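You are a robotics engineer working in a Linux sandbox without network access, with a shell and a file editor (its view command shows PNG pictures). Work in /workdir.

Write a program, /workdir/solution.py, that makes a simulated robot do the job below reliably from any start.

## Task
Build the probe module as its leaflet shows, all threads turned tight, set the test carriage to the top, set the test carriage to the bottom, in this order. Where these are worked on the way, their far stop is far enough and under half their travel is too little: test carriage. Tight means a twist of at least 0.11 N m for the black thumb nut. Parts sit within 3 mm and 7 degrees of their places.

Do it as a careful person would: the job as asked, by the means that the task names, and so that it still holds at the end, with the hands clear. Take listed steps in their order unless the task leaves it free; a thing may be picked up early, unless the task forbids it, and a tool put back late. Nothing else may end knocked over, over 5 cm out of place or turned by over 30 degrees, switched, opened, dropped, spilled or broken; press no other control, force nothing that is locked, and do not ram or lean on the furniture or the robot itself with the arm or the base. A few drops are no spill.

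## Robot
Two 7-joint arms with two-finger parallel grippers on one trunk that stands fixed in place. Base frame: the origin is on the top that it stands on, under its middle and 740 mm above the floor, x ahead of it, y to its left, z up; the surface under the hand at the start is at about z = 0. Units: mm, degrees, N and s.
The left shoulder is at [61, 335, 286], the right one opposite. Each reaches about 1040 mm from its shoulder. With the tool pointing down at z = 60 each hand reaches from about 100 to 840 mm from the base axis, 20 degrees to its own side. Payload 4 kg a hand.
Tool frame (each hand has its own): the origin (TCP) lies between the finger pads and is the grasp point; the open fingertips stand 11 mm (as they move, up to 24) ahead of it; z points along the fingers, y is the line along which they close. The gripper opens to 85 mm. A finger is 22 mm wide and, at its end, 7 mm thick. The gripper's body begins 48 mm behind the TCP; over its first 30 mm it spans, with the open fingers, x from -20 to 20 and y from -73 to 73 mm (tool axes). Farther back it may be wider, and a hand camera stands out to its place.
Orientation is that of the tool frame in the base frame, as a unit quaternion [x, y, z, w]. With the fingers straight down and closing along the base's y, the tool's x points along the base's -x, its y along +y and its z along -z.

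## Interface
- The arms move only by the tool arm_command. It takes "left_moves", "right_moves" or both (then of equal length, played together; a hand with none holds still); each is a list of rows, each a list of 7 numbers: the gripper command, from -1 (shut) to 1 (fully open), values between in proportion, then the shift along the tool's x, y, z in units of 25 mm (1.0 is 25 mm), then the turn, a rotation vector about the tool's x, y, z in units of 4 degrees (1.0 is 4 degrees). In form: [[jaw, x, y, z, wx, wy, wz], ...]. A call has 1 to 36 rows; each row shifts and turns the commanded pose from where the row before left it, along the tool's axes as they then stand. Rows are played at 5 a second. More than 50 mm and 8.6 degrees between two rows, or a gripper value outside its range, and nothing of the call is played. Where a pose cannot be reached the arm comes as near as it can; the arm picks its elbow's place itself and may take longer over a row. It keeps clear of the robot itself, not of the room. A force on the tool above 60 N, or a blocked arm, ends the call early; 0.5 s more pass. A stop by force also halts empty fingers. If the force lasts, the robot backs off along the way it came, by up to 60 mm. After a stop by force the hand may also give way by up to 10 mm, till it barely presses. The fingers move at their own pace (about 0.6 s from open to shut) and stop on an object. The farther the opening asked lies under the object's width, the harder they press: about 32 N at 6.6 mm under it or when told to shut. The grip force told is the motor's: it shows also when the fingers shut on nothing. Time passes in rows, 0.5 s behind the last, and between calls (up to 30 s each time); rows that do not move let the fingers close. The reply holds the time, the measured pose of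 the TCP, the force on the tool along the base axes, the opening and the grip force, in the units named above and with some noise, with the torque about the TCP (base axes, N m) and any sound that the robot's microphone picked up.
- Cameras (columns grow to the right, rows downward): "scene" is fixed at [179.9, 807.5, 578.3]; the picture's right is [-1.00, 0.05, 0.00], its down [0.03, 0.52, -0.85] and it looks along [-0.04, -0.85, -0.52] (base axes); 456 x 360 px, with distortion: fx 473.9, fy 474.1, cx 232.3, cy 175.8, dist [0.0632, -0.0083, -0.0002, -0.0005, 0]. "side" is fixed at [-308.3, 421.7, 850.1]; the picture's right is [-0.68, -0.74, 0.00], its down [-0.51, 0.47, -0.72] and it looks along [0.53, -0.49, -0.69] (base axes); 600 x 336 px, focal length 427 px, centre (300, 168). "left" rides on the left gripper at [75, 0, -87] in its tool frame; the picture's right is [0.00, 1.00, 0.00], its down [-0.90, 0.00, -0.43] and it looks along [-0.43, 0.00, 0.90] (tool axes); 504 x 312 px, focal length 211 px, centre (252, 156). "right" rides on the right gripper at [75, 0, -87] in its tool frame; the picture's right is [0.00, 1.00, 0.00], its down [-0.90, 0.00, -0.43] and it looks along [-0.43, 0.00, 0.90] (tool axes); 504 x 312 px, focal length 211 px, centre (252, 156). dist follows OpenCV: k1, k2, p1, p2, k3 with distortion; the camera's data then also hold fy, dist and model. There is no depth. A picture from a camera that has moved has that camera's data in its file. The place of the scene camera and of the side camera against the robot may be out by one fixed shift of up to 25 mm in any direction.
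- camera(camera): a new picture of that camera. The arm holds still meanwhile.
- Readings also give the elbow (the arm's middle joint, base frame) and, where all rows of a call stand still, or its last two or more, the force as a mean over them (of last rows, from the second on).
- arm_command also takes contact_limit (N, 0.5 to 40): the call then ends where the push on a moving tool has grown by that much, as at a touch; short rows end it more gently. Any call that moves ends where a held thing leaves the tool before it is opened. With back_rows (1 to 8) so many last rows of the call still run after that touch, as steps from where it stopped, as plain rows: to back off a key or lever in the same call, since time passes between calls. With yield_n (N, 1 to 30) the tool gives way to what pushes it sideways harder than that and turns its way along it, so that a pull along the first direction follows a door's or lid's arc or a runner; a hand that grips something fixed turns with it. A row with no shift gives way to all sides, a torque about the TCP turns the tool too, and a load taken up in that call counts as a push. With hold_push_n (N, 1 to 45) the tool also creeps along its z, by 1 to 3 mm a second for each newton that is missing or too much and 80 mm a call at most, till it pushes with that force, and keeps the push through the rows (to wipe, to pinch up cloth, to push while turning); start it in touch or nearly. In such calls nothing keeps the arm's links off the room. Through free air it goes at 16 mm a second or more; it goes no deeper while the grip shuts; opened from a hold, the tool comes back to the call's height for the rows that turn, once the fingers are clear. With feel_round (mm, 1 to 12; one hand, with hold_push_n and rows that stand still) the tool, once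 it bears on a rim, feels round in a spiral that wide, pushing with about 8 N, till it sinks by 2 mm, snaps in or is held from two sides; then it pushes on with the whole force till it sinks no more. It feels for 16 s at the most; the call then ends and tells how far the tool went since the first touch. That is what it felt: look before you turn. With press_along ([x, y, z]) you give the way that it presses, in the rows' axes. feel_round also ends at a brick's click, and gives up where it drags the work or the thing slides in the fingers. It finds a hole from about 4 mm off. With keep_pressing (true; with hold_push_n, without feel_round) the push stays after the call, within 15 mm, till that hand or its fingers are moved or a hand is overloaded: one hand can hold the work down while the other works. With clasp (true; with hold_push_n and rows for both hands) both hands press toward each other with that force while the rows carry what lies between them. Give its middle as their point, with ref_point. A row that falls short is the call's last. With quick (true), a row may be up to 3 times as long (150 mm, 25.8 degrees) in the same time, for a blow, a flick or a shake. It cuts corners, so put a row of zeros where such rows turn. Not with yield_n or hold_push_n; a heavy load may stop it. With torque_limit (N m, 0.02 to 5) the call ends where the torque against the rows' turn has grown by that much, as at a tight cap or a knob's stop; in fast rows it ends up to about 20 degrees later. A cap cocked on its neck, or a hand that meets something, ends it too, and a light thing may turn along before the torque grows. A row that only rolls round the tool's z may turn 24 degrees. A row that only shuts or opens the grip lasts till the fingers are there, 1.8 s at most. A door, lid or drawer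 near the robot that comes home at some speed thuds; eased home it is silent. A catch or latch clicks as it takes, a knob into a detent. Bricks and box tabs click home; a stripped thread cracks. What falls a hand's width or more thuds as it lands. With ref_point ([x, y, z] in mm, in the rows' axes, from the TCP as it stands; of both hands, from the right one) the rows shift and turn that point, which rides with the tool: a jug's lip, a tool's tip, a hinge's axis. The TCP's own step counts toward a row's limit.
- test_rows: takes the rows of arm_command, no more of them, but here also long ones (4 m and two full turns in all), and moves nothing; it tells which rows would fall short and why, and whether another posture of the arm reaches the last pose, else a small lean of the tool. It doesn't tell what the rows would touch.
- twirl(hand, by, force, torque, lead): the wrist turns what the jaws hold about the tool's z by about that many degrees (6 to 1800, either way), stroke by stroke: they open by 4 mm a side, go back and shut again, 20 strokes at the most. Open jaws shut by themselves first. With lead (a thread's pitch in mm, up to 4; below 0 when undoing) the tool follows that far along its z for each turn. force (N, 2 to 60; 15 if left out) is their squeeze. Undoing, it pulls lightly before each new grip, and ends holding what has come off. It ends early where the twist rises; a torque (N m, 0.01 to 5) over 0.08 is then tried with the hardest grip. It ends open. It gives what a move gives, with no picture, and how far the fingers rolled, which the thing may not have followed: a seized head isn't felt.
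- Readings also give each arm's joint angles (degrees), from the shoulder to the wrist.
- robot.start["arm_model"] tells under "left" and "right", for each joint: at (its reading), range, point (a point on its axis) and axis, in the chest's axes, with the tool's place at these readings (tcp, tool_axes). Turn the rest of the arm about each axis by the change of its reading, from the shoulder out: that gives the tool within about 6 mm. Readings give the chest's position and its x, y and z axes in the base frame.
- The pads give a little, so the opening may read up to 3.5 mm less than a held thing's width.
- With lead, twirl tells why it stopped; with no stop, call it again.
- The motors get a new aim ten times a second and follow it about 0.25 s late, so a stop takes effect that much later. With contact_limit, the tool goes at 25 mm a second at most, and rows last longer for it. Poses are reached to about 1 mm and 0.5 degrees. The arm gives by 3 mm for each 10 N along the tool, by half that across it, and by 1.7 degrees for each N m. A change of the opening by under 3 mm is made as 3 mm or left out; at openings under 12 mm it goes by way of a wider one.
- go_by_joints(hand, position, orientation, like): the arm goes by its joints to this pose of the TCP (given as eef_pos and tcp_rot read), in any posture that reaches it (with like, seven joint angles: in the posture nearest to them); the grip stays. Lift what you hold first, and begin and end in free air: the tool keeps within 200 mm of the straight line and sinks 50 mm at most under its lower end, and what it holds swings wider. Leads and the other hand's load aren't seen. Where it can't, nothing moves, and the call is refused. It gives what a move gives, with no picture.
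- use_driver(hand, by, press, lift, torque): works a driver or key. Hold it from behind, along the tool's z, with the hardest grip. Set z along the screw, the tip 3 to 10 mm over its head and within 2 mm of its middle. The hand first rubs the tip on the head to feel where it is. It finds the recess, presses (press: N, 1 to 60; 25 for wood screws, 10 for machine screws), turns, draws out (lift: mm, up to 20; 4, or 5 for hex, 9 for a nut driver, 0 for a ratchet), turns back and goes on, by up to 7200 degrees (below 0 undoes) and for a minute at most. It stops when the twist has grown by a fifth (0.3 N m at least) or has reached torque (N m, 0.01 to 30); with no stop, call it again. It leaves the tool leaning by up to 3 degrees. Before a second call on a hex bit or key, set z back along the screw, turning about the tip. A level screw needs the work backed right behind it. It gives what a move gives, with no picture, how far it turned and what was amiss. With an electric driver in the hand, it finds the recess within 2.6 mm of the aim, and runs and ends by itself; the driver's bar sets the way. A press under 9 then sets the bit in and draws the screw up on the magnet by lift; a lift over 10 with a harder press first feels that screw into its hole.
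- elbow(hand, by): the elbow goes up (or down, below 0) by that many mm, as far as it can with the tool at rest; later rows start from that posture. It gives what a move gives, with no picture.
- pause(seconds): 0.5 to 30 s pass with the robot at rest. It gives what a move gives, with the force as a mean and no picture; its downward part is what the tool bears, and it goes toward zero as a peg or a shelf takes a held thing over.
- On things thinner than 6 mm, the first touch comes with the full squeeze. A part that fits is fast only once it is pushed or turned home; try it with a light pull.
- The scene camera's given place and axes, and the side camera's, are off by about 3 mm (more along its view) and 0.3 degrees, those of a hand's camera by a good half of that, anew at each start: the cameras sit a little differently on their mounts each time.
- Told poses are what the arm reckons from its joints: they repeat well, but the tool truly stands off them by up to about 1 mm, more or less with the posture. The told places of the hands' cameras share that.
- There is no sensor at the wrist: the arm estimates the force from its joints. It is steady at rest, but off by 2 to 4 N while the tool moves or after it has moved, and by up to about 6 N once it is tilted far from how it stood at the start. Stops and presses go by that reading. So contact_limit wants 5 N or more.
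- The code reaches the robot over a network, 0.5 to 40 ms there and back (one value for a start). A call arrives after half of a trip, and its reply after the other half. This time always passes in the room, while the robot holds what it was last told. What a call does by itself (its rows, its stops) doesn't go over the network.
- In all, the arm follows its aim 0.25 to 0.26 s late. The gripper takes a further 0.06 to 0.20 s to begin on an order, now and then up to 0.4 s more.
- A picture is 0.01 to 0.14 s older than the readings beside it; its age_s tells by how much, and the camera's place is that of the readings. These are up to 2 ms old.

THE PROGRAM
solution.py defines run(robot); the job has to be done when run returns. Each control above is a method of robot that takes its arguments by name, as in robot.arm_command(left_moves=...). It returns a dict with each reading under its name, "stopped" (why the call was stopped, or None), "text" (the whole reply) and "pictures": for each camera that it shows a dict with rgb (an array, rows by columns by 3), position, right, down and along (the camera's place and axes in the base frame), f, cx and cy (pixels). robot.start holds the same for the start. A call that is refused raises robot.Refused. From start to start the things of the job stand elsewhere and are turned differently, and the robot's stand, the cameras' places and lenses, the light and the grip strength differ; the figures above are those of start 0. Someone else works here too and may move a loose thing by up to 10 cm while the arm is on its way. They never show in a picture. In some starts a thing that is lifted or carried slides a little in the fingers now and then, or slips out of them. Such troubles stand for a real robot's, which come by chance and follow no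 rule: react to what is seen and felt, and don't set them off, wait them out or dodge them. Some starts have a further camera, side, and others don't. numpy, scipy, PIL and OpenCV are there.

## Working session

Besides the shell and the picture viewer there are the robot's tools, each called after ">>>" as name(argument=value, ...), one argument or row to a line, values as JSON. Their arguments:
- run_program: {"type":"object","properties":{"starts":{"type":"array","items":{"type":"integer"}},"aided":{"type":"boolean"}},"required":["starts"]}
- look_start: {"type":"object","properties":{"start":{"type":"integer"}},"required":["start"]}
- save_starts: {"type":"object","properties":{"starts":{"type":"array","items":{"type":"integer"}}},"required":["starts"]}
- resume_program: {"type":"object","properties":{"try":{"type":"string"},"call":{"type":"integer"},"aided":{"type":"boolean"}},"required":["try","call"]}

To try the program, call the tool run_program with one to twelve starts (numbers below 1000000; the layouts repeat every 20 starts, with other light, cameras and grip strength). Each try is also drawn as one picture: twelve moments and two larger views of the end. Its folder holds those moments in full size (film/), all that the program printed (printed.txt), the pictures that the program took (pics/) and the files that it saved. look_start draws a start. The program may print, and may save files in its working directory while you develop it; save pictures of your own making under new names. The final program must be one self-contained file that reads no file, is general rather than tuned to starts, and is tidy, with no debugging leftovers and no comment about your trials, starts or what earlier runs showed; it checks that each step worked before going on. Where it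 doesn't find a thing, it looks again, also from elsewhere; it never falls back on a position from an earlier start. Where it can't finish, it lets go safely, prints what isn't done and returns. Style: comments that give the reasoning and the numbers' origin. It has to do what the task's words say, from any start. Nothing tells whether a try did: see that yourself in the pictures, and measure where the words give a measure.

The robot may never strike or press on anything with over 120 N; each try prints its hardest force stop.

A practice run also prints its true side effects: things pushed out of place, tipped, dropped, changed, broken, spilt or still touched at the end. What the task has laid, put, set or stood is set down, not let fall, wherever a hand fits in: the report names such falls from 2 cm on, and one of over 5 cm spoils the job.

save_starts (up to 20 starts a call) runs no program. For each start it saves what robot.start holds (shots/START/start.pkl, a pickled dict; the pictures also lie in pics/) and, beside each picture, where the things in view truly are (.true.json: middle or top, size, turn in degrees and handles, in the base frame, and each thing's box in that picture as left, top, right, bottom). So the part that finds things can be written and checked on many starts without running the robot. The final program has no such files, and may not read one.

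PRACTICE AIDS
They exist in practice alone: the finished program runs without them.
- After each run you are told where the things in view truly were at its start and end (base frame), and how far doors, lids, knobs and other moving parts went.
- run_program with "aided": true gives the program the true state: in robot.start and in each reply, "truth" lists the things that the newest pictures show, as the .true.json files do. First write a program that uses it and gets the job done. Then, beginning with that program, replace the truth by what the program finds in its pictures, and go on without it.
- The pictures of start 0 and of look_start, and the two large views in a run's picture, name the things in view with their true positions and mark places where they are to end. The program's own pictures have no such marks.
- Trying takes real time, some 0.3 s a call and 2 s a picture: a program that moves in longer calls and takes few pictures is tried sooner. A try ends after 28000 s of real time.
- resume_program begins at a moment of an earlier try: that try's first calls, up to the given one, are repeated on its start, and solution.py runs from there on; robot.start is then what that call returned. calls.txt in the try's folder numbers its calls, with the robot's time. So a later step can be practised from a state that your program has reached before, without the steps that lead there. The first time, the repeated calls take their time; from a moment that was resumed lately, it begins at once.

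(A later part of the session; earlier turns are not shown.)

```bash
            elif brief(r) not in('','taken'): note('   >',name,brief(r))
            return r
        return f
E
cat > dev/job.py <<'E'


# ----------------------------------------------------------------------------- ways to take hold

def grasps(part, tipped, lows, pitches, asides):
    """Tool poses that pinch a part so that it can be put down resting `tipped`, each with a cost.

    The fingertips are then at one of the heights `lows`; `asides` shift them across the part.
    """
    kind, body = part.kind, part.shape.solids[0]
    frame = part.pose @ resting(kind, tipped).inverse    # rides with the part, and is level once it rests so
    centre = resting(kind, tipped) @ body.centre
    axis = part.pose @ (body.centre + np.arange(0.25 - body.half[2], body.half[2], 0.5)[:, None] * UP)
    t = fingertip(width(kind))
    corners = np.array([[11, 0, t], [-11, 0, t]])
    floor = (part.pose @ part.shape.skin)[:, 2].min()
    for yaw in np.arange(0, 360.0, min(kind.period, 180) or 15):
        for pitch in pitches:
            R = pointing(yaw, float(pitch))
            lean = angle(frame.R @ R[:, 2], -UP)
            if lean > 66 or abs((frame.R @ R)[2, 1]) > 0.15:
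                continue
            for low in lows:
                for aside in asides:
                    p = centre - (t - 10) * R[:, 2] + aside * turn(UP, yaw) @ X
                    p[2] = low - (corners @ R.T)[:, 2].min()
                    tool = frame @ Pose(p, R)
                    tool = tool.shifted(max(0, floor + 1.8 - (tool @ corners)[:, 2].min()) * UP)
                    x, _, z = (tool.inverse @ axis).T
                    held = 0.5 * ((np.abs(x) < 9.5) & (z < t - 1)).sum()    # mm of its length that lie between the pads
                    if held > 4:
                        yield tool, lean / 5 + abs(aside) / 2 + max(0, 7 - held) + abs(low - lows[0]) / 4


def back(pose, by):
    return pose @ Pose([0, 0, -by])


# ----------------------------------------------------------------------------- the job

HOVER = STUD_TOP + 14    # the height of a part's underside while it is lined up over the plate
RAISED = 65.0    # the carriage is lifted by this much to get at what lies under it: less than half its travel


class Job:
    def __init__(self, robot):
        robot = Spy(robot)  #dbg
        self.link = Link(robot)
        DBG.link = self.link  #dbg
        self.arms = [Arm(self.link, name) for name in ("left", "right")]
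        self.bench = Bench([Thing(MAST, Pose())] + [Thing(ARM_FOOT, Pose(arm.chain.shoulder)) for arm in self.arms])
        self.random = np.random.default_rng(0)

    # ---- getting about

    def other(self, arm):
        return self.arms[arm is self.arms[0]]

    def park(self, arm, things):
        if np.abs(arm.joints - PARKED)[:6].max() > 2:
            travel(arm, PARKED, things + self.other(arm).as_things())
        arm.busy = False

    def begin(self, plan, things=None):
        """Takes an arm to the first pose of a plan, with the other one out of its way."""
        arm, things = plan.arm, things or self.bench.things()
        self.park(self.other(arm), things)
        arm.busy = True
        if not arm.part and arm.asked > plan.opening + 20:
            arm.set_opening(plan.opening)
        travel(arm, plan.posture, things + self.other(arm).as_things())
        if not arm.part:
            arm.asked = plan.opening
        arm.slide(plan.route[0])

    @staticmethod
    def is_at(plan):
        return plan.arm.busy and np.abs(plan.posture - plan.arm.joints).max() < 12

    def back_off(self, arm):
        """Leaves the work straight up or back along the fingers, whichever is the freer."""
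        arm.aim, things = arm.pose, self.bench.things()
        ways = [arm.aim.way_to(goal, 10, 8) for goal in (arm.aim.shifted(90 * UP), back(arm.aim, 90))]
        if gaps(arm, arm.joints, things)[0] < SPARE:
            arm.slide(max(ways, key=lambda way: np.minimum(hand_gaps(arm.hand, way, things), 5).sum())[-1], pace=(15, 8))

    # ---- looking

    def survey(self):
        """Looks the whole bench over from above the height of anything on it."""
        # Nothing is known yet, so the hands stay high and the elbows within 110 mm outside the shoulders.
        unknown = [box(100, 900, -600, 700, 0, 290), box(-400, 900, -600, self.arms[1].chain.shoulder[1] - 110, 0, 1200)]
        things = self.bench.fixed + [Thing(Shape([solid], 400), Pose()) for solid in unknown]
        views = [arm.look() for arm in self.arms]
        for arm in self.arms:
            if arm.pose.p[2] < 345:
                arm.slide(arm.pose.shifted((345 - arm.pose.p[2]) * UP))
        for shift in (0, 80):
            for arm in self.arms:
                for x, y, yaw in ((220, 250, -90), (420, 250, -90), (420, 20, -90), (220, 20, -90), (300, 130, 0)):
                    pose = Pose([x + shift, arm.side * (y + shift), 335], pointing(arm.side * yaw))
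                    if plan := cheapest([Option(0, [pose], 85)], [arm], things):
                        self.begin(plan, things)
                        views.append(arm.look())
            if self.bench.find_stand(views):
                return self.bench.update(views, REACHED)
        raise Trouble("the test stand was not found")

    def inspect(self, spot, sought=None):
        """Looks at a spot on the bench from somewhere that shows the ground about it; from elsewhere each time."""
        things = self.bench.things()
        ground = lattice([-20, 0, 20], [-20, 0, 20], [8]) + [*spot[:2], 0]
        ground = ground[np.min([thing.distance(ground) for thing in self.bench.steady], 0) > 3]
        options = []
        for yaw, pitch, distance in lattice(np.arange(0, 360, 30), [0, 20, 40], [240, 280]) if len(ground) else ():
            # The spot is to show 12 degrees above the picture's middle, clear of the fingers.
            R = pointing(yaw, pitch)
            camera = ground.mean(0) - distance * pointing(yaw, pitch + 13)[:, 2]
            hidden = 1 - in_sight(camera, ground, self.bench.steady).mean()
            tool = Pose(camera - R @ self.arms[0].nominal.p, R)
            options.append(Option(25 * hidden + pitch / 20 + self.random.uniform(0, 2), [tool], 60))
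        if plan := cheapest(options, self.arms, things):
            note('INSPECT',np.round(spot),plan.arm.name,round(plan.route[0].yaw),round(180-plan.route[0].tilt),round(plan.cost,1))  #dbg
            self.begin(plan)
            self.bench.update([plan.arm.look()], square(spot, 170), sought)

    def locate(self, kind):
        """The likeliest sighting of a kind; where there is none, it is searched for, first near the hand."""
        bench = self.bench
        under_plate = list(bench.stand @ np.array([[-35.0, 0, 0], [45, 0, 0]]))
        for _ in range(2):
            spots = [*lattice(np.arange(110, 600, 200), np.arange(-330, 400, 170), [0])]
            hand = max(self.arms, key=lambda arm: arm.busy).pose.p * [1, 1, 0]
            for spot in [hand] + under_plate + sorted(spots, key=lambda spot: np.linalg.norm(spot - hand)):
                if bench.best(kind):
                    return bench.best(kind)
                self.inspect(spot, kind)
            if not bench.best(kind) and bench.raised < 10:
                self.move_carriage(RAISED)
        raise Trouble(f"the {kind.name} was not found")

    # ---- taking a part

    def place_options(self, kind, grip, x):
        """Ways to bring a part that is held like this home: a pose to look from, one above the seat, and the seat."""
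        for yaw in np.arange(0, 360.0, kind.period or 7.5):
            home = self.bench.carriage.pose @ Pose([x, 0, kind.seat], turn(UP, yaw)) @ grip.inverse
            above = home.shifted((HOVER - kind.seat) * UP)
            route = [above.shifted(((35 if x < 10 else -30) - x) * self.bench.stand.R[:, 0]), above, home]
            if kind is not NUT:
                yield Option(abs(wrap(home.yaw - self.bench.stand.yaw, 180)) / 30, route, round(width(kind)) + 7)
                continue
            # A nut needs room for the strokes that turn it, too, with 15 degrees to spare at their end.
            tight = home.shifted((NUT_TIGHT - kind.seat) * UP)
            for stroke_, cost in ((180, 0), (120, 4)):
                yield Option(cost, route + [tight.turned(a) for a in np.linspace(0, stroke_ + 15, 6)[1:]], 30)

    def plan_place(self, arm, kind, grip, x, things):
        return cheapest(self.place_options(kind, grip, x), [arm], things)

    def plan_aside(self, arm, kind, grip, tipped, things):
        """A way to stand a part that is held like this on a free spot between the robot and the stand's sides."""
        spots = self.bench.stand @ lattice(np.arange(-160, 41, 40), np.arange(-200, 181, 40), [0])
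        spots = spots[spots[:, 0] > 140]
        room = np.min([thing.distance(spots + z * UP) for thing in things for z in (10, 45)], 0) - kind.shape.radius
        merit = np.linalg.norm(spots - arm.pose.p * [1, 1, 0], axis=1) / 100 + np.maximum(70 - room, 0) / 8
        options = []
        for i in [i for i in np.argsort(merit)[:8] if room[i] > 25]:
            for yaw in np.arange(0, 360.0, 30):
                down = Pose(spots[i], turn(UP, yaw)) @ resting(kind, tipped) @ grip.inverse
                options.append(Option(merit[i], [down.shifted(90 * UP), down], min(round(width(kind)) + 14, 85)))
        return cheapest(options, [arm], things)

    def plan_pick(self, part, x):
        """How to take a part, and how it is to rest if it must be put down for a better grip first (else None)."""
        kind, things = part.kind, self.bench.things(part)
        rise = (17 if kind is BOARD and part.pose.tilt < 20 else 2) * UP    # the board has to come out of its slot

        def attempt(tipped, ways, onward):
            options = [Option(cost + extra, [back(tool, 120), back(tool, 50), tool], min(round(width(kind)) + room, 85))
                       for tool, cost in ways for room, extra in ((14, 0), (7, 3))]
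            known = {}

            def further(arm, plan):
                grip = plan.route[-1].inverse @ part.pose
                skin = part.pose @ part.shape.skin
                shown = max(in_sight(tool @ arm.mount.p, skin, things).mean() for tool in plan.route[:2])
                way_out = along([tool.shifted(rise) @ grip for tool in plan.route[::-1]])
                room = clearance(part.shape, way_out, things)
                if shown < 0.6 or room.min() < min(room[0], 2) - 1:
                    return np.inf
                # Grips that differ by a turn of the part that leaves it the same are put down in the same way.
                rested = resting(kind, tipped) @ grip.inverse
                heading = wrap(rested.yaw, kind.period or 1) if not tipped else rested.yaw
                key = (arm, round(heading / 20), *np.round(grip.p), *np.round(grip.z, 1))
                if key not in known:
                    known[key] = onward(arm, grip)
                return 6 * (1 - shown) + known[key].cost / 2 if known[key] else np.inf

            return cheapest(options, self.arms, things, further)

        if self.bench.raised < 10:
            # A nut is turned about the tool's axis, so it is held straight and in the middle.
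            pitches, asides = ([0], [0]) if kind is NUT else (range(-45, 46, 15) if kind.period > 90 else range(-30, 31, 15), (0, -6, 6))
            ways = grasps(part, 0, (kind.low, kind.low + 8), pitches, asides)
            if plan := attempt(0, ways, lambda arm, grip: self.plan_place(arm, kind, grip, x, things)):
                return plan, None
        tipped = 90 if part.pose.tilt > 160 else 0
        lows = sorted({max(1.8, kind.low + by) for by in (8, 0, -8, -16)}, key=lambda low: abs(low - kind.low))
        ways = grasps(part, tipped, lows, (0, 15, 30, 35, 45, -15, -30, -45, -55, -60, -65), (0, -6, 6))
        return attempt(tipped, ways, lambda arm, grip: self.plan_aside(arm, kind, grip, tipped, things)), tipped

    def fetch(self, kind, x):
        """Ends with a part of this kind in a hand, held so that it can be brought home; gives that arm."""
        bench, seen, stuck = self.bench, [], 0
        for _ in range(16):
            part = self.locate(kind)
            plan, tipped = self.plan_pick(part, x)
            note('PLAN',kind.name,part.middle.round(1),round(part.pose.tilt),round(part.pose.yaw),round(part.score,2),*((plan.arm.name,'yaw',round(plan.route[-1].yaw),'lean',round(180-plan.route[-1].tilt),'open',plan.opening,'cost',round(plan.cost,1),'tipped',tipped,plan.posture.round()) if plan else ['none']),true(kind.name,part.middle))  #dbg
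            if not plan:
                stuck += 1
                if stuck == 2 and bench.raised < 10 and bench.carriage.distance(part.middle) < 90:
                    self.move_carriage(RAISED)
                self.inspect(part.middle, kind)
                seen = []
            elif not (seen and self.is_at(plan)):
                self.begin(plan)
                seen = [plan.arm.look()]
                bench.update(seen, square(part.middle, 120), kind)
            else:
                taken, seen = self.pick(part, plan, seen), []
                if taken and tipped is None:
                    return plan.arm
                if taken:
                    self.set_aside(plan.arm, tipped)
                    if bench.raised > 10:
                        self.move_carriage(0)
        raise Trouble(f"the {kind.name} could not be taken")

    def pick(self, part, plan, views):
        """Takes a part after a second look from nearer; tells whether it is in the hand."""
        arm, bench, kind = plan.arm, self.bench, part.kind
        far, near, tool = plan.route
        others, grip = bench.things(part), tool.inverse @ part.pose
        arm.asked = plan.opening
        arm.slide(far, near)
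        views = views + [arm.look()]
        before = part.pose
        turns = kind.period or 20 < part.pose.tilt < 160
        score = appraise(part, [Cues(view, bench.steady) for view in views], others, 3, 3 if turns else 0)
        tool = part.pose @ grip.inverse
        note('  near',(part.pose.p-before.p).round(1),round(score,2),part.middle.round(1),round(part.pose.tilt,1),round(part.pose.yaw,1),true(kind.name,part.middle))  #dbg
        if score < SURE or match(part, views[-1:], others)[0] < score / 2 or hand_gaps(arm.hand, [tool], others)[0] < -0.5:
            bench.update(views[-1:], square(part.middle, 120), kind)
            arm.slide(far)
            return False
        arm.slide(back(tool, 45))
        if arm.feel_to((tool, 5)) and np.linalg.norm(arm.pose.p - tool.p) > 2.5:
            raise Trouble(f"the fingers met something on their way to the {kind.name}")
        # Shutting centres the part between the fingers.
        grip.p[[0, 2]] = (arm.pose.inverse @ part.pose).p[[0, 2]]
        arm.set_opening(0)
        note('  shut',arm.opening,arm.reading('gripper_force'),(arm.pose.p-tool.p).round(1),arm.force)  #dbg
        bench.sightings = [other for other in bench.sightings if not other.overlaps(part)]
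        if not -4 < arm.opening - width(kind) < 2.5:
            arm.set_opening(min(max(plan.opening, arm.opening + 8), 85))
            arm.slide(near, far, pace=(15, 8))
            return False
        arm.part, arm.grip = part, grip
        self.see_load(arm)  #dbg
        rise = (17 if kind is BOARD else 2) * UP
        arm.slide(tool.shifted(rise), near.shifted(rise), pace=(8, 8))
        arm.slide(far.shifted(rise))
        return True

    def see_load(self, arm):
        """A view past the load, after checking that it is still there."""
        view = arm.look()
        load = Thing(arm.part.shape, view.tool @ arm.grip)
        out = []  #dbg
        for sp in ([3,.3,.01,.01,.01,.01],[3,.3,3,.01,4,.01]):  #dbg
            p = refine(load,[view],[],sp,view.tool.R); d = view.tool.inverse @ p  #dbg
            out += [(d.p-arm.grip.p).round(1),Rotation.from_matrix(d.R@arm.grip.R.T).as_rotvec(degrees=True)[1].round(1),match(Thing(load.shape,p),[view])[0].round(2)]  #dbg
        note('  in hand',match(load,[view])[0].round(2),*out,'w',arm.opening,'at',load.middle.round(1),true(arm.part.kind.name,load.middle))  #dbg
        if arm.opening < width(arm.part.kind) - 5:
            raise Dropped(f"the {arm.part.kind.name} is no longer in the hand")
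        view.own.append(load)
        return view

    # ---- putting a part down

    def let_go(self, arm, opening):
        part, arm.part = arm.part, None
        part.pose = arm.pose @ arm.grip
        arm.ease()
        arm.set_opening(opening)
        return part

    def set_aside(self, arm, tipped=0):
        """Stands the load on a free spot of the bench."""
        kind = arm.part.kind
        for looked in range(4):
            plan = self.plan_aside(arm, kind, arm.grip, tipped, self.bench.things())
            if not plan:
                break
            above, down = plan.route
            note('ASIDE',down.p.round(),round(down.yaw),round(180-down.tilt),plan.posture.round())  #dbg
            if looked and self.is_at(plan):
                arm.slide(above, down.shifted(15 * UP), pace=(20, 8))
                arm.feel_to((down.shifted(3 * UP), 4), (down.shifted(-6 * UP), 1), limit=5)
                note('  down',(arm.pose.p-down.p).round(1),arm.force)  #dbg
                part = self.let_go(arm, plan.opening)
                part.pose, part.score = down @ arm.grip, SURE + 0.1
                self.bench.sightings.append(part)
                return arm.slide(down.shifted(30 * UP), above, pace=(15, 8))
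            self.begin(plan)
            self.bench.update([self.see_load(arm)], square((down @ arm.grip).p, 120))
        raise Trouble(f"there is no free spot for the {kind.name}")

    def sight_stand(self, views):
        """Fits the carriage to views from this posture; they share the arm's small errors, which so drop out."""
        bench = self.bench
        before = bench.carriage.pose  #dbg
        bench.move_carriage(refine(bench.carriage, views, bench.things(bench.carriage), [1.1, 1.1, 0.7, 0.01, 0.01, 0.2], search=1.6))
        note('  stand',(bench.carriage.pose.p-before.p).round(1),bench.carriage.pose.p.round(1),round(bench.carriage.pose.yaw,2),match(bench.carriage,views,bench.things(bench.carriage))[0].round(2))  #dbg

    def insert(self, arm, home):
        """Lowers the load toward its seat, feeling for the way in where it catches; gives the mm that it stands too high."""
        kind = arm.part.kind
        mouth = kind.mouth - kind.seat

        def excess():
            return arm.pose.p[2] - home.p[2]

        def up(by):
            return Pose([*arm.aim.p[:2], home.p[2] + by], home.R)

        arm.feel_to((up(mouth + 3), 5), (up(mouth - 3), 1.5), (up(2), 4), (up(-2), 1.2))
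        note('  insert',(arm.pose.p-home.p).round(1),arm.force)  #dbg
        for _ in range(2):
            if excess() > (5 if kind is WHEEL else 2.2):
                arm.press(9, rows=3, feel_round=4)
                note('  feel',(arm.pose.p-home.p).round(1),arm.force)  #dbg
        # The pads hold a little over 20 N by friction.
        arm.press(min(kind.push, 15))
        note('  press',(arm.pose.p-home.p).round(1),arm.force)  #dbg
        return excess()

    def place(self, arm, x):
        """Brings the load home; tells whether it is there."""
        bench, kind = self.bench, arm.part.kind
        for _ in range(3):
            plan = self.plan_place(arm, kind, arm.grip, x, bench.things())
            if not plan:
                break
            note('PLACE',kind.name,'yaw',round(plan.route[2].yaw),'cost',round(plan.cost,1),plan.posture.round())  #dbg
            self.begin(plan)
            views = [self.see_load(arm)]
            arm.slide(plan.route[1])
            views.append(self.see_load(arm))
            before = bench.carriage.pose
            self.sight_stand(views)
            aside, above, home, *strokes = [bench.carriage.pose @ before.inverse @ pose for pose in plan.route]
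            arm.slide(above)
            if self.insert(arm, home) > (5 if kind is WHEEL else 2.2):
                arm.slide(Pose([*arm.pose.p[:2], above.p[2]], above.R), pace=(10, 8))
                continue
            part = self.let_go(arm, plan.opening)
            part.pose = bench.carriage.pose @ Pose([x, 0, kind.seat], (bench.carriage.pose.inverse @ home @ arm.grip).R)
            bench.seated.append(part)
            if kind is NUT:
                self.tighten(arm, part, round(wrap(home.yaw - strokes[-1].yaw - 180) + 180) - 15)
            arm.slide(Pose([*arm.pose.p[:2], above.p[2]], arm.aim.R), pace=(15, 8))
            if kind.push > 15:
                self.press_home(arm, part)
            return self.check(arm, part, [Pose(pose.p, arm.aim.R) for pose in (above, aside)])
        self.set_aside(arm)
        return False

    def press_home(self, arm, part):
        """Pushes a part the last of its way with the shut fingertips."""
        top = part.pose @ (part.shape.skin[:, 2].max() * UP)
        options = []
        for yaw in np.arange(0, 360.0, 15):
            touch = Pose(top + (fingertip(0) + 1) * UP, pointing(yaw))
            options.append(Option(0, [touch.shifted((HOVER - top[2]) * UP), touch], 0))
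        plan = cheapest(options, [arm], self.bench.things(part))
        if not plan:
            raise Trouble(f"the fingers cannot get at the {part.kind.name}")
        leave = arm.aim
        above, touch = plan.route
        if not self.is_at(plan):
            self.begin(plan)
        arm.set_opening(0)
        arm.slide(above, touch.shifted(12 * UP), pace=(20, 8))
        arm.feel_to((touch.shifted(-3 * UP), 1.5))
        note('  touch',(arm.pose.p-touch.p).round(1),arm.force)  #dbg
        arm.press(max(part.kind.push, 20), rows=8)
        note('  pressed',(arm.pose.p-touch.p).round(1),arm.force)  #dbg
        arm.slide(above, pace=(15, 8))

    def check(self, arm, part, stations):
        """Looks at a part that has been put in from two places, and tells whether it sits where it should."""
        bench, views = self.bench, []
        arm.asked = 85.0
        for station in stations:
            arm.slide(station.shifted(max(0, HOVER + 25 - station.p[2]) * UP))
            views.append(arm.look())
        self.sight_stand(views)
        others = bench.things(part)
        pose = refine(part, views, others, [1.5, 1.5, 3, 0.01, 0.01, 2 if part.kind.period else 0.01], search=4)
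        score, off = match(Thing(part.shape, pose), views, others)[0], pose.p - part.pose.p
        note('CHECK',part.kind.name,off.round(1),round(score,2),part.middle.round(1),true(part.kind.name,part.middle))  #dbg
        if score > LIKELY and np.abs(off).max() < 2.5:
            return True
        bench.seated.remove(part)
        return False

    def tighten(self, arm, nut, stroke_):
        """Screws down the nut that stands between the open fingers."""
        start, tight = arm.aim, 0
        lowest = start.p[2] + NUT_TIGHT - NUT.seat - 1

        def roll(by, step):
            return [arm.aim.turned(a) for a in np.linspace(0, by, int(abs(by) / step) + 2)[1:]]

        # Six turns take it down to the cover; three more allow for the thread's start.
        for _ in range(9 * 360 // stroke_):
            lead = THREAD_PITCH if arm.pose.p[2] > lowest else 0
            stopped = arm.call("twirl", hand=arm.name, by=stroke_, lead=lead, torque=0.2)
            note('  twirl',(arm.pose.p-start.p).round(1),round(arm.pose.yaw),arm.opening,arm.force)  #dbg
            arm.asked = 29.0
            arm.play(roll(-(wrap(start.yaw - arm.pose.yaw - 150) + 150), 23), rest=0)
            arm.play([Pose([*start.p[:2], max(arm.pose.p[2], lowest)], start.R)])
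            tight = tight + 1 if stopped and "twist" in stopped else 0
            if tight == 2:
                break
        else:
            raise Trouble("the thumb nut does not come tight")
        # The wrist's feel for twist is rough. The pads slip on the knurl at about twice the twist that is asked for.
        arm.set_opening(0)
        arm.play(roll(100, 8), torque_limit=0.35)
        note('  last stroke',round(wrap(start.yaw-arm.pose.yaw)),arm.opening)  #dbg
        arm.set_opening(29)
        nut.pose = nut.pose.shifted((NUT_TIGHT - NUT.seat) * UP)

    # ---- the carriage

    def move_carriage(self, *heights):
        """Takes the carriage by its handle to each of these heights in turn; it is eased against the stops at the ends."""
        bench = self.bench
        riding = [bench.carriage] + bench.seated
        still = bench.things(*riding)
        bare = Thing(Shape(CARRIAGE.solids[:-1], 2.5), bench.carriage.pose)
        options = []
        for yaw, lean, outward in lattice([90, -90], [10, 20, 30, 45], [0, 7, 14]):
            # The fingers close across the handle, and lean away from the module.
            R = bench.stand.R @ pointing(yaw, lean * np.sign(yaw))
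            tool = Pose(bench.carriage.pose @ (HANDLE - outward * Y) - (fingertip(15) - 9) * R[:, 2], R)
            ends = [tool.shifted((height - bench.raised) * UP) for height in (max(heights), heights[-1])]
            route = [back(tool, 110), back(tool, 50), tool, *ends, back(ends[-1], 110)]
            for opening in (32, 24):
                gap = clearance(gripper(opening), along(route[:3]), [bare] + bench.seated).min()
                if gap > 2:
                    options.append(Option(lean / 15 + outward / 4 + max(0, 10 - gap) + (opening < 30), route, opening))
        plan = cheapest(options, self.arms, still)
        if not plan:
            raise Trouble("there is no way to the carriage's handle")
        arm, before = plan.arm, bench.carriage.pose
        note('CARRIAGE',heights,arm.name,round(plan.route[2].yaw),round(180-plan.route[2].tilt),(before.inverse@plan.route[2]).p.round(1),plan.opening,round(plan.cost,1),plan.posture.round())  #dbg
        self.begin(plan)
        views = [arm.look()]
        arm.slide(plan.route[1])
        self.sight_stand(views + [arm.look()])
        tool = bench.carriage.pose @ before.inverse @ plan.route[2]
        arm.slide(back(tool, 30))
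        if arm.feel_to((tool, 5)) and np.linalg.norm(arm.pose.p - tool.p) > 3:
            raise Trouble("the fingers met something on their way to the handle")
        arm.set_opening(0)
        note('  shut',arm.opening,(arm.pose.p-tool.p).round(1),arm.force)  #dbg
        reached = []
        if 11 < arm.opening < 18:
            below = arm.pose.p[2] - bench.raised
            for height in heights:
                way = np.sign(height - bench.raised)
                goal = Pose([*tool.p[:2], below + height], tool.R)
                legs = [(goal.shifted(-8 * way * UP), 5), (goal.shifted(12 * way * UP), 2)] if height in (0, TRAVEL) else [(goal, 5)]
                touched = arm.feel_to(*legs, limit=15)
                self.link.call("pause", seconds=1.0)
                bench.move_carriage(bench.carriage.pose.shifted((arm.pose.p[2] - below - bench.raised) * UP))
                note('  moved',round(bench.raised,1),touched,arm.force,arm.opening)  #dbg
                arm.look(); note('  truth',true('carriage'))  #dbg
                reached.append(abs(bench.raised - height) < 3)
            arm.play([arm.pose])
        arm.set_opening(plan.opening)
        arm.slide(back(arm.aim, 50), pace=(15, 8))
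        views = [arm.look()]
        arm.slide(back(arm.aim, 60))
        self.sight_stand(views + [arm.look()])
        note('  truth',true('carriage'))  #dbg
        if not (reached and all(reached) and abs(bench.raised - heights[-1]) < 3):
            raise Trouble("the carriage did not go where it should")

    # ---- the whole

    def recover(self):
        """After trouble: gets the hands clear and empty."""
        for arm in self.arms:
            if arm.part and arm.opening < width(arm.part.kind) - 5:
                arm.part = None
            if arm.busy:
                if not arm.part and arm.asked == 0:
                    arm.set_opening(min(arm.opening + 10, 85))
                self.back_off(arm)
            if arm.part:
                self.set_aside(arm)

    def persist(self, step):
        """Tries a step till it tells that it has worked, up to five times."""
        why = None
        for _ in range(5):
            try:
                if why:
                    self.recover()
                if step() is not False:
                    return
                why = "it did not end up in its place"
            except Trouble as trouble:
                why = str(trouble)
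                if isinstance(trouble, Dropped):
                    for arm in self.arms:
                        arm.part = None
            note('TROUBLE',why)  #dbg
        raise Trouble(why)

    def finish(self):
        self.recover()
        for arm in self.arms:
            if self.bench.stand:
                self.park(arm, self.bench.things())


def run(robot):
    job = Job(robot)
    steps = [("finding the things", job.survey)]
    steps += [(f"the {kind.name}", lambda kind=kind, x=x: job.place(job.fetch(kind, x), x)) for kind, x in STEPS]
    steps += [("the carriage's run to the top and the bottom", lambda: job.move_carriage(TRAVEL, 0))]
    try:
        while steps:
            job.persist(steps[0][1])
            steps.pop(0)
    except Trouble as trouble:
        print(f"Stopped, because {trouble}. Not done: {', '.join(name for name, _ in steps)}.")
    try:
        job.persist(job.finish)
    except Trouble as trouble:
        print(f"The hands are not clear, because {trouble}.")
    note('END',len(steps))  #dbg
E
python dev/build.py
```

```text
1767 lines
```

```bash
cd /workdir && wc -l dev/*.py solution.py && cat dev/head.py dev/dbg.py dev/geom.py dev/chain.py
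```

```text
   305 dev/arm.py
    45 dev/base0.py
     5 dev/build.py
    65 dev/chain.py
    21 dev/dbg.py
    13 dev/e1.py
    43 dev/e2.py
    29 dev/e3.py
    34 dev/e4.py
    10 dev/e5.py
   101 dev/e6.py
    13 dev/e7.py
    11 dev/e8.py
    15 dev/e9.py
   257 dev/find.py
   226 dev/geom.py
    11 dev/head.py
   558 dev/job.py
    91 dev/kin.py
   132 dev/models.py
   192 dev/see.py
   136 dev/shape.py
  1767 solution.py
  4080 total
"""Builds the probe module on its test stand, then runs the test carriage to the top and to the bottom."""

from collections import namedtuple
from functools import cached_property, lru_cache

import cv2
import numpy as np
from scipy.sparse.csgraph import dijkstra
from scipy.spatial.distance import cdist
from scipy.spatial.transform import Rotation

import time as _time
np.set_printoptions(precision=2,suppress=True,linewidth=200)
class DBG: link=None; truth=[]; t0=_time.process_time(); calls=0
def note(*a):
    with open('log.txt','a') as f: print(f"[{DBG.link.readings['time'] if DBG.link else 0:6.1f} {_time.process_time()-DBG.t0:4.0f} #{DBG.calls}]",*a,file=f)
def true(word,near=None):
    T=[t for t in DBG.truth if word.split()[-1] in t['name'] and t.get('centre') is not None]
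    if near is not None: T=sorted(T,key=lambda t:np.linalg.norm(np.subtract(t['centre'],near)))[:1]
    return [(t['centre'],t.get('tilt'),t.get('yaw'),t.get('now')) for t in T]
def brief(r): return ' | '.join(l for l in r['text'].splitlines() if not l.startswith(('left_','right_','chest','time','left joint','right joint')))[:260]
class Spy:
    def __init__(s,robot): s.robot=robot; s.start=robot.start; s.Refused=robot.Refused
    def __getattr__(s,name):
        def f(**k):
            try: r=getattr(s.robot,name)(**k)
            except s.Refused as e: note('  REFUSED',name,e); raise
            DBG.calls+=1
            if name=='camera': T=r.get('truth',[]); DBG.truth=T['things'] if isinstance(T,dict) else T
            elif brief(r) not in('','taken'): note('   >',name,brief(r))
            return r
        return f
# ----------------------------------------------------------------------------- geometry

X, Y, UP = np.eye(3)
FINGERS_DOWN = np.diag([-1.0, 1.0, -1.0])


def unit(v):
    v = np.asarray(v, float)
    return v / np.maximum(np.linalg.norm(v, axis=-1, keepdims=True), 1e-9)


def turn(axis, degrees):
    """Rotation matrices about unit axes; both may be arrays."""
    return Rotation.from_rotvec(np.asarray(axis, float) * np.radians(degrees)[..., None]).as_matrix()


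def pointing(yaw, pitch=0.0, roll=0.0):
    """The tool's axes. At yaw 0 the fingers close along y and the camera looks toward +x; pitch tips them that way."""
    return turn(UP, yaw) @ turn(Y, -pitch) @ turn(X, roll) @ FINGERS_DOWN


def wrap(degrees, period=360.0):
    return (degrees + period / 2) % period - period / 2


def angle(a, b):
    return float(np.degrees(np.arccos(np.clip(unit(a) @ unit(b), -1, 1))))


def lattice(*ticks):
    return np.stack(np.meshgrid(*ticks, indexing="ij"), -1).reshape(-1, len(ticks)).astype(float)


class Pose:
    """A frame within another: its axes as the columns of R, and its origin p."""

    def __init__(self, p=(0.0, 0.0, 0.0), R=np.eye(3)):
        self.p, self.R = np.array(p, float), np.array(R, float)

    def __matmul__(self, other):
        if isinstance(other, Pose):
            return Pose(self.R @ other.p + self.p, self.R @ other.R)
        return np.asarray(other, float) @ self.R.T + self.p

    @property
    def inverse(self):
        return Pose(-self.p @ self.R, self.R.T)

    @property
    def z(self):
        return self.R[:, 2]

    @property
    def yaw(self):
        """The heading of the y axis, which stays level when a hand is pitched or a part is laid on its side."""
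        return float(np.degrees(np.arctan2(-self.R[0, 1], self.R[1, 1])))

    @property
    def tilt(self):
        return angle(self.z, UP)

    def shifted(self, by):
        return Pose(self.p + by, self.R)

    def turned(self, degrees):
        """Turned about its own z."""
        return Pose(self.p, self.R @ turn(UP, degrees))

    def way_to(self, other, shift, degrees):
        """The poses on the straight way to another, in even steps of at most this shift and turn."""
        twist = Rotation.from_matrix(self.R.T @ other.R).as_rotvec(degrees=True)
        count = int(max(np.linalg.norm(other.p - self.p) / shift, np.linalg.norm(twist) / degrees)) + 1
        return [Pose(self.p + t * (other.p - self.p), self.R @ turn(twist, t)) for t in np.arange(1, count + 1) / count]


Solid = namedtuple("Solid", "centre half round bore paint axes")


def box(x0, x1, y0, y1, z0, z1, paint=None, well=None, axes=np.eye(3)):
    """A block; `well` is half the size (x, y) of an opening in its top."""
    low, high = np.array([x0, y0, z0], float), np.array([x1, y1, z1], float)
    return Solid(axes @ (low + high) / 2, np.abs(high - low) / 2, False, well, paint, axes)


def rod(radius, z0, z1, paint=None, at=(0.0, 0.0), bore=None, axes=np.eye(3)):
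    """A cylinder along the z of `axes`; `bore` is the radius of a hole through it."""
    centre = axes @ np.array([at[0], at[1], (z0 + z1) / 2])
    return Solid(centre, np.array([radius, radius, abs(z1 - z0) / 2]), True, bore, paint, axes)


def stroke(a, b, spacing):
    """Points along a straight edge, and its direction at each."""
    a, b = np.array(a, float), np.array(b, float)
    count = max(2, round(np.linalg.norm(b - a) / spacing))
    return a + (np.arange(count)[:, None] + 0.5) / count * (b - a), np.tile(unit(b - a), (count, 1))


def ring(radius, z, spacing):
    """Points along a circle about the z axis, and its direction at each."""
    a = np.linspace(0, 2 * np.pi, max(10, round(2 * np.pi * radius / spacing)), endpoint=False)
    c, s = np.cos(a), np.sin(a)
    return np.stack([radius * c, radius * s, z + 0 * a], 1), np.stack([-s, c, 0 * a], 1)


def joined(pieces):
    return tuple(np.vstack(column) for column in zip(*pieces))


class Shape:
    """A rigid thing made of blocks and cylinders, in a frame of its own; `marks` are further edges to be seen on it."""

    def __init__(self, solids, spacing=1.5, marks=()):
        self.solids, self.spacing = solids, spacing
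        self.centre = np.array([s.centre for s in solids])
        self.half = np.array([s.half for s in solids])
        self.axes = np.array([s.axes for s in solids])
        self.round = np.array([s.round for s in solids])
        self.creases = joined(self.edges(spacing) + list(marks))
        self.skin = joined(self.edges(max(spacing, 5)))[0]
        self.middle = (self.skin.min(0) + self.skin.max(0)) / 2
        self.radius = np.linalg.norm(self.skin - self.middle, axis=1).max()

    @cached_property
    def kernels(self):
        """A few points within each painted solid."""
        points = []
        for s in self.solids:
            if s.paint:
                counts = np.clip(np.round(np.sqrt(s.half / 2)), 1, 6)
                points.append(s.centre + lattice(*[(2 * np.arange(n) + 1) / n - 1 for n in counts]) * s.half @ s.axes.T)
        return np.vstack(points)

    def paints(self, eye):
        """Those of these points at which an eye sees a paint, each with that paint."""
        first = [self.solids[i].paint for i in self.hit(eye, self.kernels).argmin(1)]
        return [(point, paint) for point, paint in zip(self.kernels, first) if paint]

    def edges(self, spacing):
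        found = []
        for s in self.solids:
            x, y, z = s.half
            if s.round:
                pieces = [ring(r, h, spacing) for r in (x, s.bore) if r for h in {-z, z}]
            else:
                loops = [(x, y, -z), (x, y, z)] + ([(*s.bore, z)] if s.bore else [])
                around = [(1, 1), (-1, 1), (-1, -1), (1, -1)]
                pieces = [stroke((i * x, j * y, -z), (i * x, j * y, z), spacing) for i, j in around]
                pieces += [stroke((i * a, j * b, h), (k * a, m * b, h), spacing)
                           for a, b, h in loops for (i, j), (k, m) in zip(around, around[1:] + around[:1])]
            found += [(p @ s.axes.T + s.centre, way @ s.axes.T) for p, way in pieces]
        return found

    def outline(self, eye):
        """The creases, and the lines along which the cylinders turn away from an eye."""
        pieces = [self.creases]
        for s in self.solids:
            if s.round and s.half[2] > 1:
                e = (eye - s.centre) @ s.axes
                grazing = np.arccos(min(1.0, s.half[0] / max(np.hypot(e[0], e[1]), 1e-6)))
                for a in np.arctan2(e[1], e[0]) + np.array([grazing, -grazing]):
                    x, y = s.half[0] * np.cos(a), s.half[0] * np.sin(a)
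                    p, way = stroke((x, y, -s.half[2]), (x, y, s.half[2]), self.spacing)
                    pieces.append((p @ s.axes.T + s.centre, way @ s.axes.T))
        return joined(pieces)

    def hit(self, eye, points, grow=-0.1):
        """How far (0 at the eye, 1 at the point) each sight line runs till it meets each solid; inf for a miss."""
        o = np.einsum("mi,mij->mj", eye - self.centre, self.axes)
        d = np.einsum("ni,mij->nmj", points - eye, self.axes, optimize=True) + 1e-9
        half = np.maximum(self.half + grow, 1e-3)
        a, b = (-half - o) / d, (half - o) / d
        enter, leave = np.minimum(a, b), np.maximum(a, b)
        if self.round.any():
            r = self.round
            dd = (d[:, r, :2] ** 2).sum(-1)
            od = (d[:, r, :2] * o[r, :2]).sum(-1)
            square = od ** 2 - dd * ((o[r, :2] ** 2).sum(-1) - half[r, 0] ** 2)
            root = np.sqrt(np.maximum(square, 0))
            enter[:, r, :2] = np.where(square > 0, (-od - root) / dd, np.inf)[..., None]
            leave[:, r, :2] = ((-od + root) / dd)[..., None]
        enter, leave = enter.max(-1), leave.min(-1)
        return np.where((enter < leave) & (enter > 0), enter, np.inf)

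    def distance(self, points):
        """From each point to the nearest solid; below zero inside one."""
        nearest = np.full(points.shape[:-1], np.inf)
        for s in self.solids:
            x, y, z = np.abs(np.moveaxis((points - s.centre) @ s.axes, -1, 0))
            over = [np.hypot(x, y) - s.half[0]] if s.round else [x - s.half[0], y - s.half[1]]
            over.append(z - s.half[2])
            outside = np.sqrt(sum(np.maximum(o, 0) ** 2 for o in over))
            nearest = np.minimum(nearest, outside + np.minimum(np.maximum.reduce(over), 0))
        return nearest


class Thing:
    """A shape and where it is believed to be; the pose is None while that is unknown."""

    def __init__(self, shape, pose=None):
        self.shape, self.pose = shape, pose

    @property
    def middle(self):
        return self.pose @ self.shape.middle

    def distance(self, points):
        return self.shape.distance(self.pose.inverse @ points)


def clearance(shape, poses, things, enough=30.0):
    """The gap between a shape at each of some poses and the nearest thing; no more than `enough` is told."""
    p, R = np.array([pose.p for pose in poses]), np.array([pose.R for pose in poses])
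    middles = R @ shape.middle + p
    gap = np.full(len(p), enough)
    for thing in things:
        near = thing.distance(middles) < shape.radius + enough
        if not near.any():
            continue
        # Two solids come nearest on an edge of one or the other, so each one's edges are tried against the other.
        mine = thing.distance(shape.skin @ R[near].transpose(0, 2, 1) + p[near, None]).min(1)
        skin = thing.pose @ thing.shape.skin
        skin = skin[cdist(skin, middles[near]).min(1) < shape.radius + enough]
        theirs = shape.distance((skin - p[near, None]) @ R[near]).min(1, initial=enough)
        gap[near] = np.minimum(gap[near], np.minimum(mine, theirs))
    return gap


# ----------------------------------------------------------------------------- kinematics

class Chain:
    """Kinematics of one arm, from the model that the robot tells at the start."""

    def __init__(self, model, chest):
        self.at = np.array(model["at"], float)
        self.range = np.array(model["range"], float)
        self.points = np.array(model["point"], float) + chest
        self.axes = unit(model["axis"])
        self.tcp = np.array(model["tcp"], float) + chest
        self.tool = Rotation.from_matrix(np.array(model["tool_axes"], float).T).as_matrix()
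        self.shoulder = self.points[1]
        self.upper = np.linalg.norm(self.points[3] - self.points[1])
        self.fore = np.linalg.norm(self.points[5] - self.points[3])
        self.hand = np.linalg.norm(self.tcp - self.points[5])
        self.sense = -np.sign(self.axes[0, 2])

    def forward(self, q):
        q = np.atleast_2d(q)
        R = np.broadcast_to(np.eye(3), (len(q), 3, 3))
        t = np.zeros((len(q), 3))
        points, axes = [], []
        for j in range(7):
            points.append(R @ self.points[j] + t)
            axes.append(R @ self.axes[j])
            R = R @ turn(self.axes[j], q[:, j] - self.at[j])
            t = points[-1] - R @ self.points[j]
        return R @ self.tcp + t, R @ self.tool, np.stack(points, 1), np.stack(axes, 1)

    def settle(self, q, p, R, rounds=4):
        q = np.array(np.atleast_2d(q), float)
        for i in range(rounds + 1):
            tcp, tool, points, axes = self.forward(q)
            error = np.hstack([p - tcp, 300 * Rotation.from_matrix(R @ tool.transpose(0, 2, 1)).as_rotvec()])
            if i < rounds:
                J = np.concatenate([np.cross(axes, tcp[:, None] - points), 300 * axes], 2)
                step = J @ np.linalg.solve(J.transpose(0, 2, 1) @ J + 25 * np.eye(6), error[..., None])
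                q += np.clip(np.degrees(step[..., 0]), -15, 15)
        return q, np.linalg.norm(error, axis=1)

    def postures(self, p, R, swivel):
        z = R[:, :, 2]
        reach = p - self.hand * z - self.shoulder
        d = np.linalg.norm(reach, axis=1, keepdims=True)
        n = reach / d
        along = np.clip((d ** 2 + self.upper ** 2 - self.fore ** 2) / (2 * d), -self.upper, self.upper - 1)
        up = unit(UP - n * n[:, 2:])
        s = np.radians(swivel)[:, None]
        elbow = n * along + np.sqrt(self.upper ** 2 - along ** 2) * (np.cos(s) * up + np.sin(s) * np.cross(n, up))
        u, f = unit(elbow), unit(reach - elbow)
        a2, a4, a6 = unit(np.cross(UP, u)), unit(np.cross(u, f)), unit(np.cross(f, z))

        def between(a, b, about):
            return np.degrees(np.arctan2((np.cross(a, b) * about).sum(-1), (a * b).sum(-1)))

        k = self.sense
        q = np.stack([between(np.array([0.0, 1, 0]), a2, -k * UP), between(UP, u, a2), between(a2, a4, k * u),
                      between(u, f, a4), between(a4, a6, k * f), between(f, z, a6),
                      wrap(between(a6, R[:, :, 1], k * z) + 180)], 1)
        back = np.abs(q[:, 2]) > 100
        q[back, :3] = wrap(q[back, :3] * [1, -1, 1] + [180, 0, 180])
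        return self.settle(q, p, R)
```

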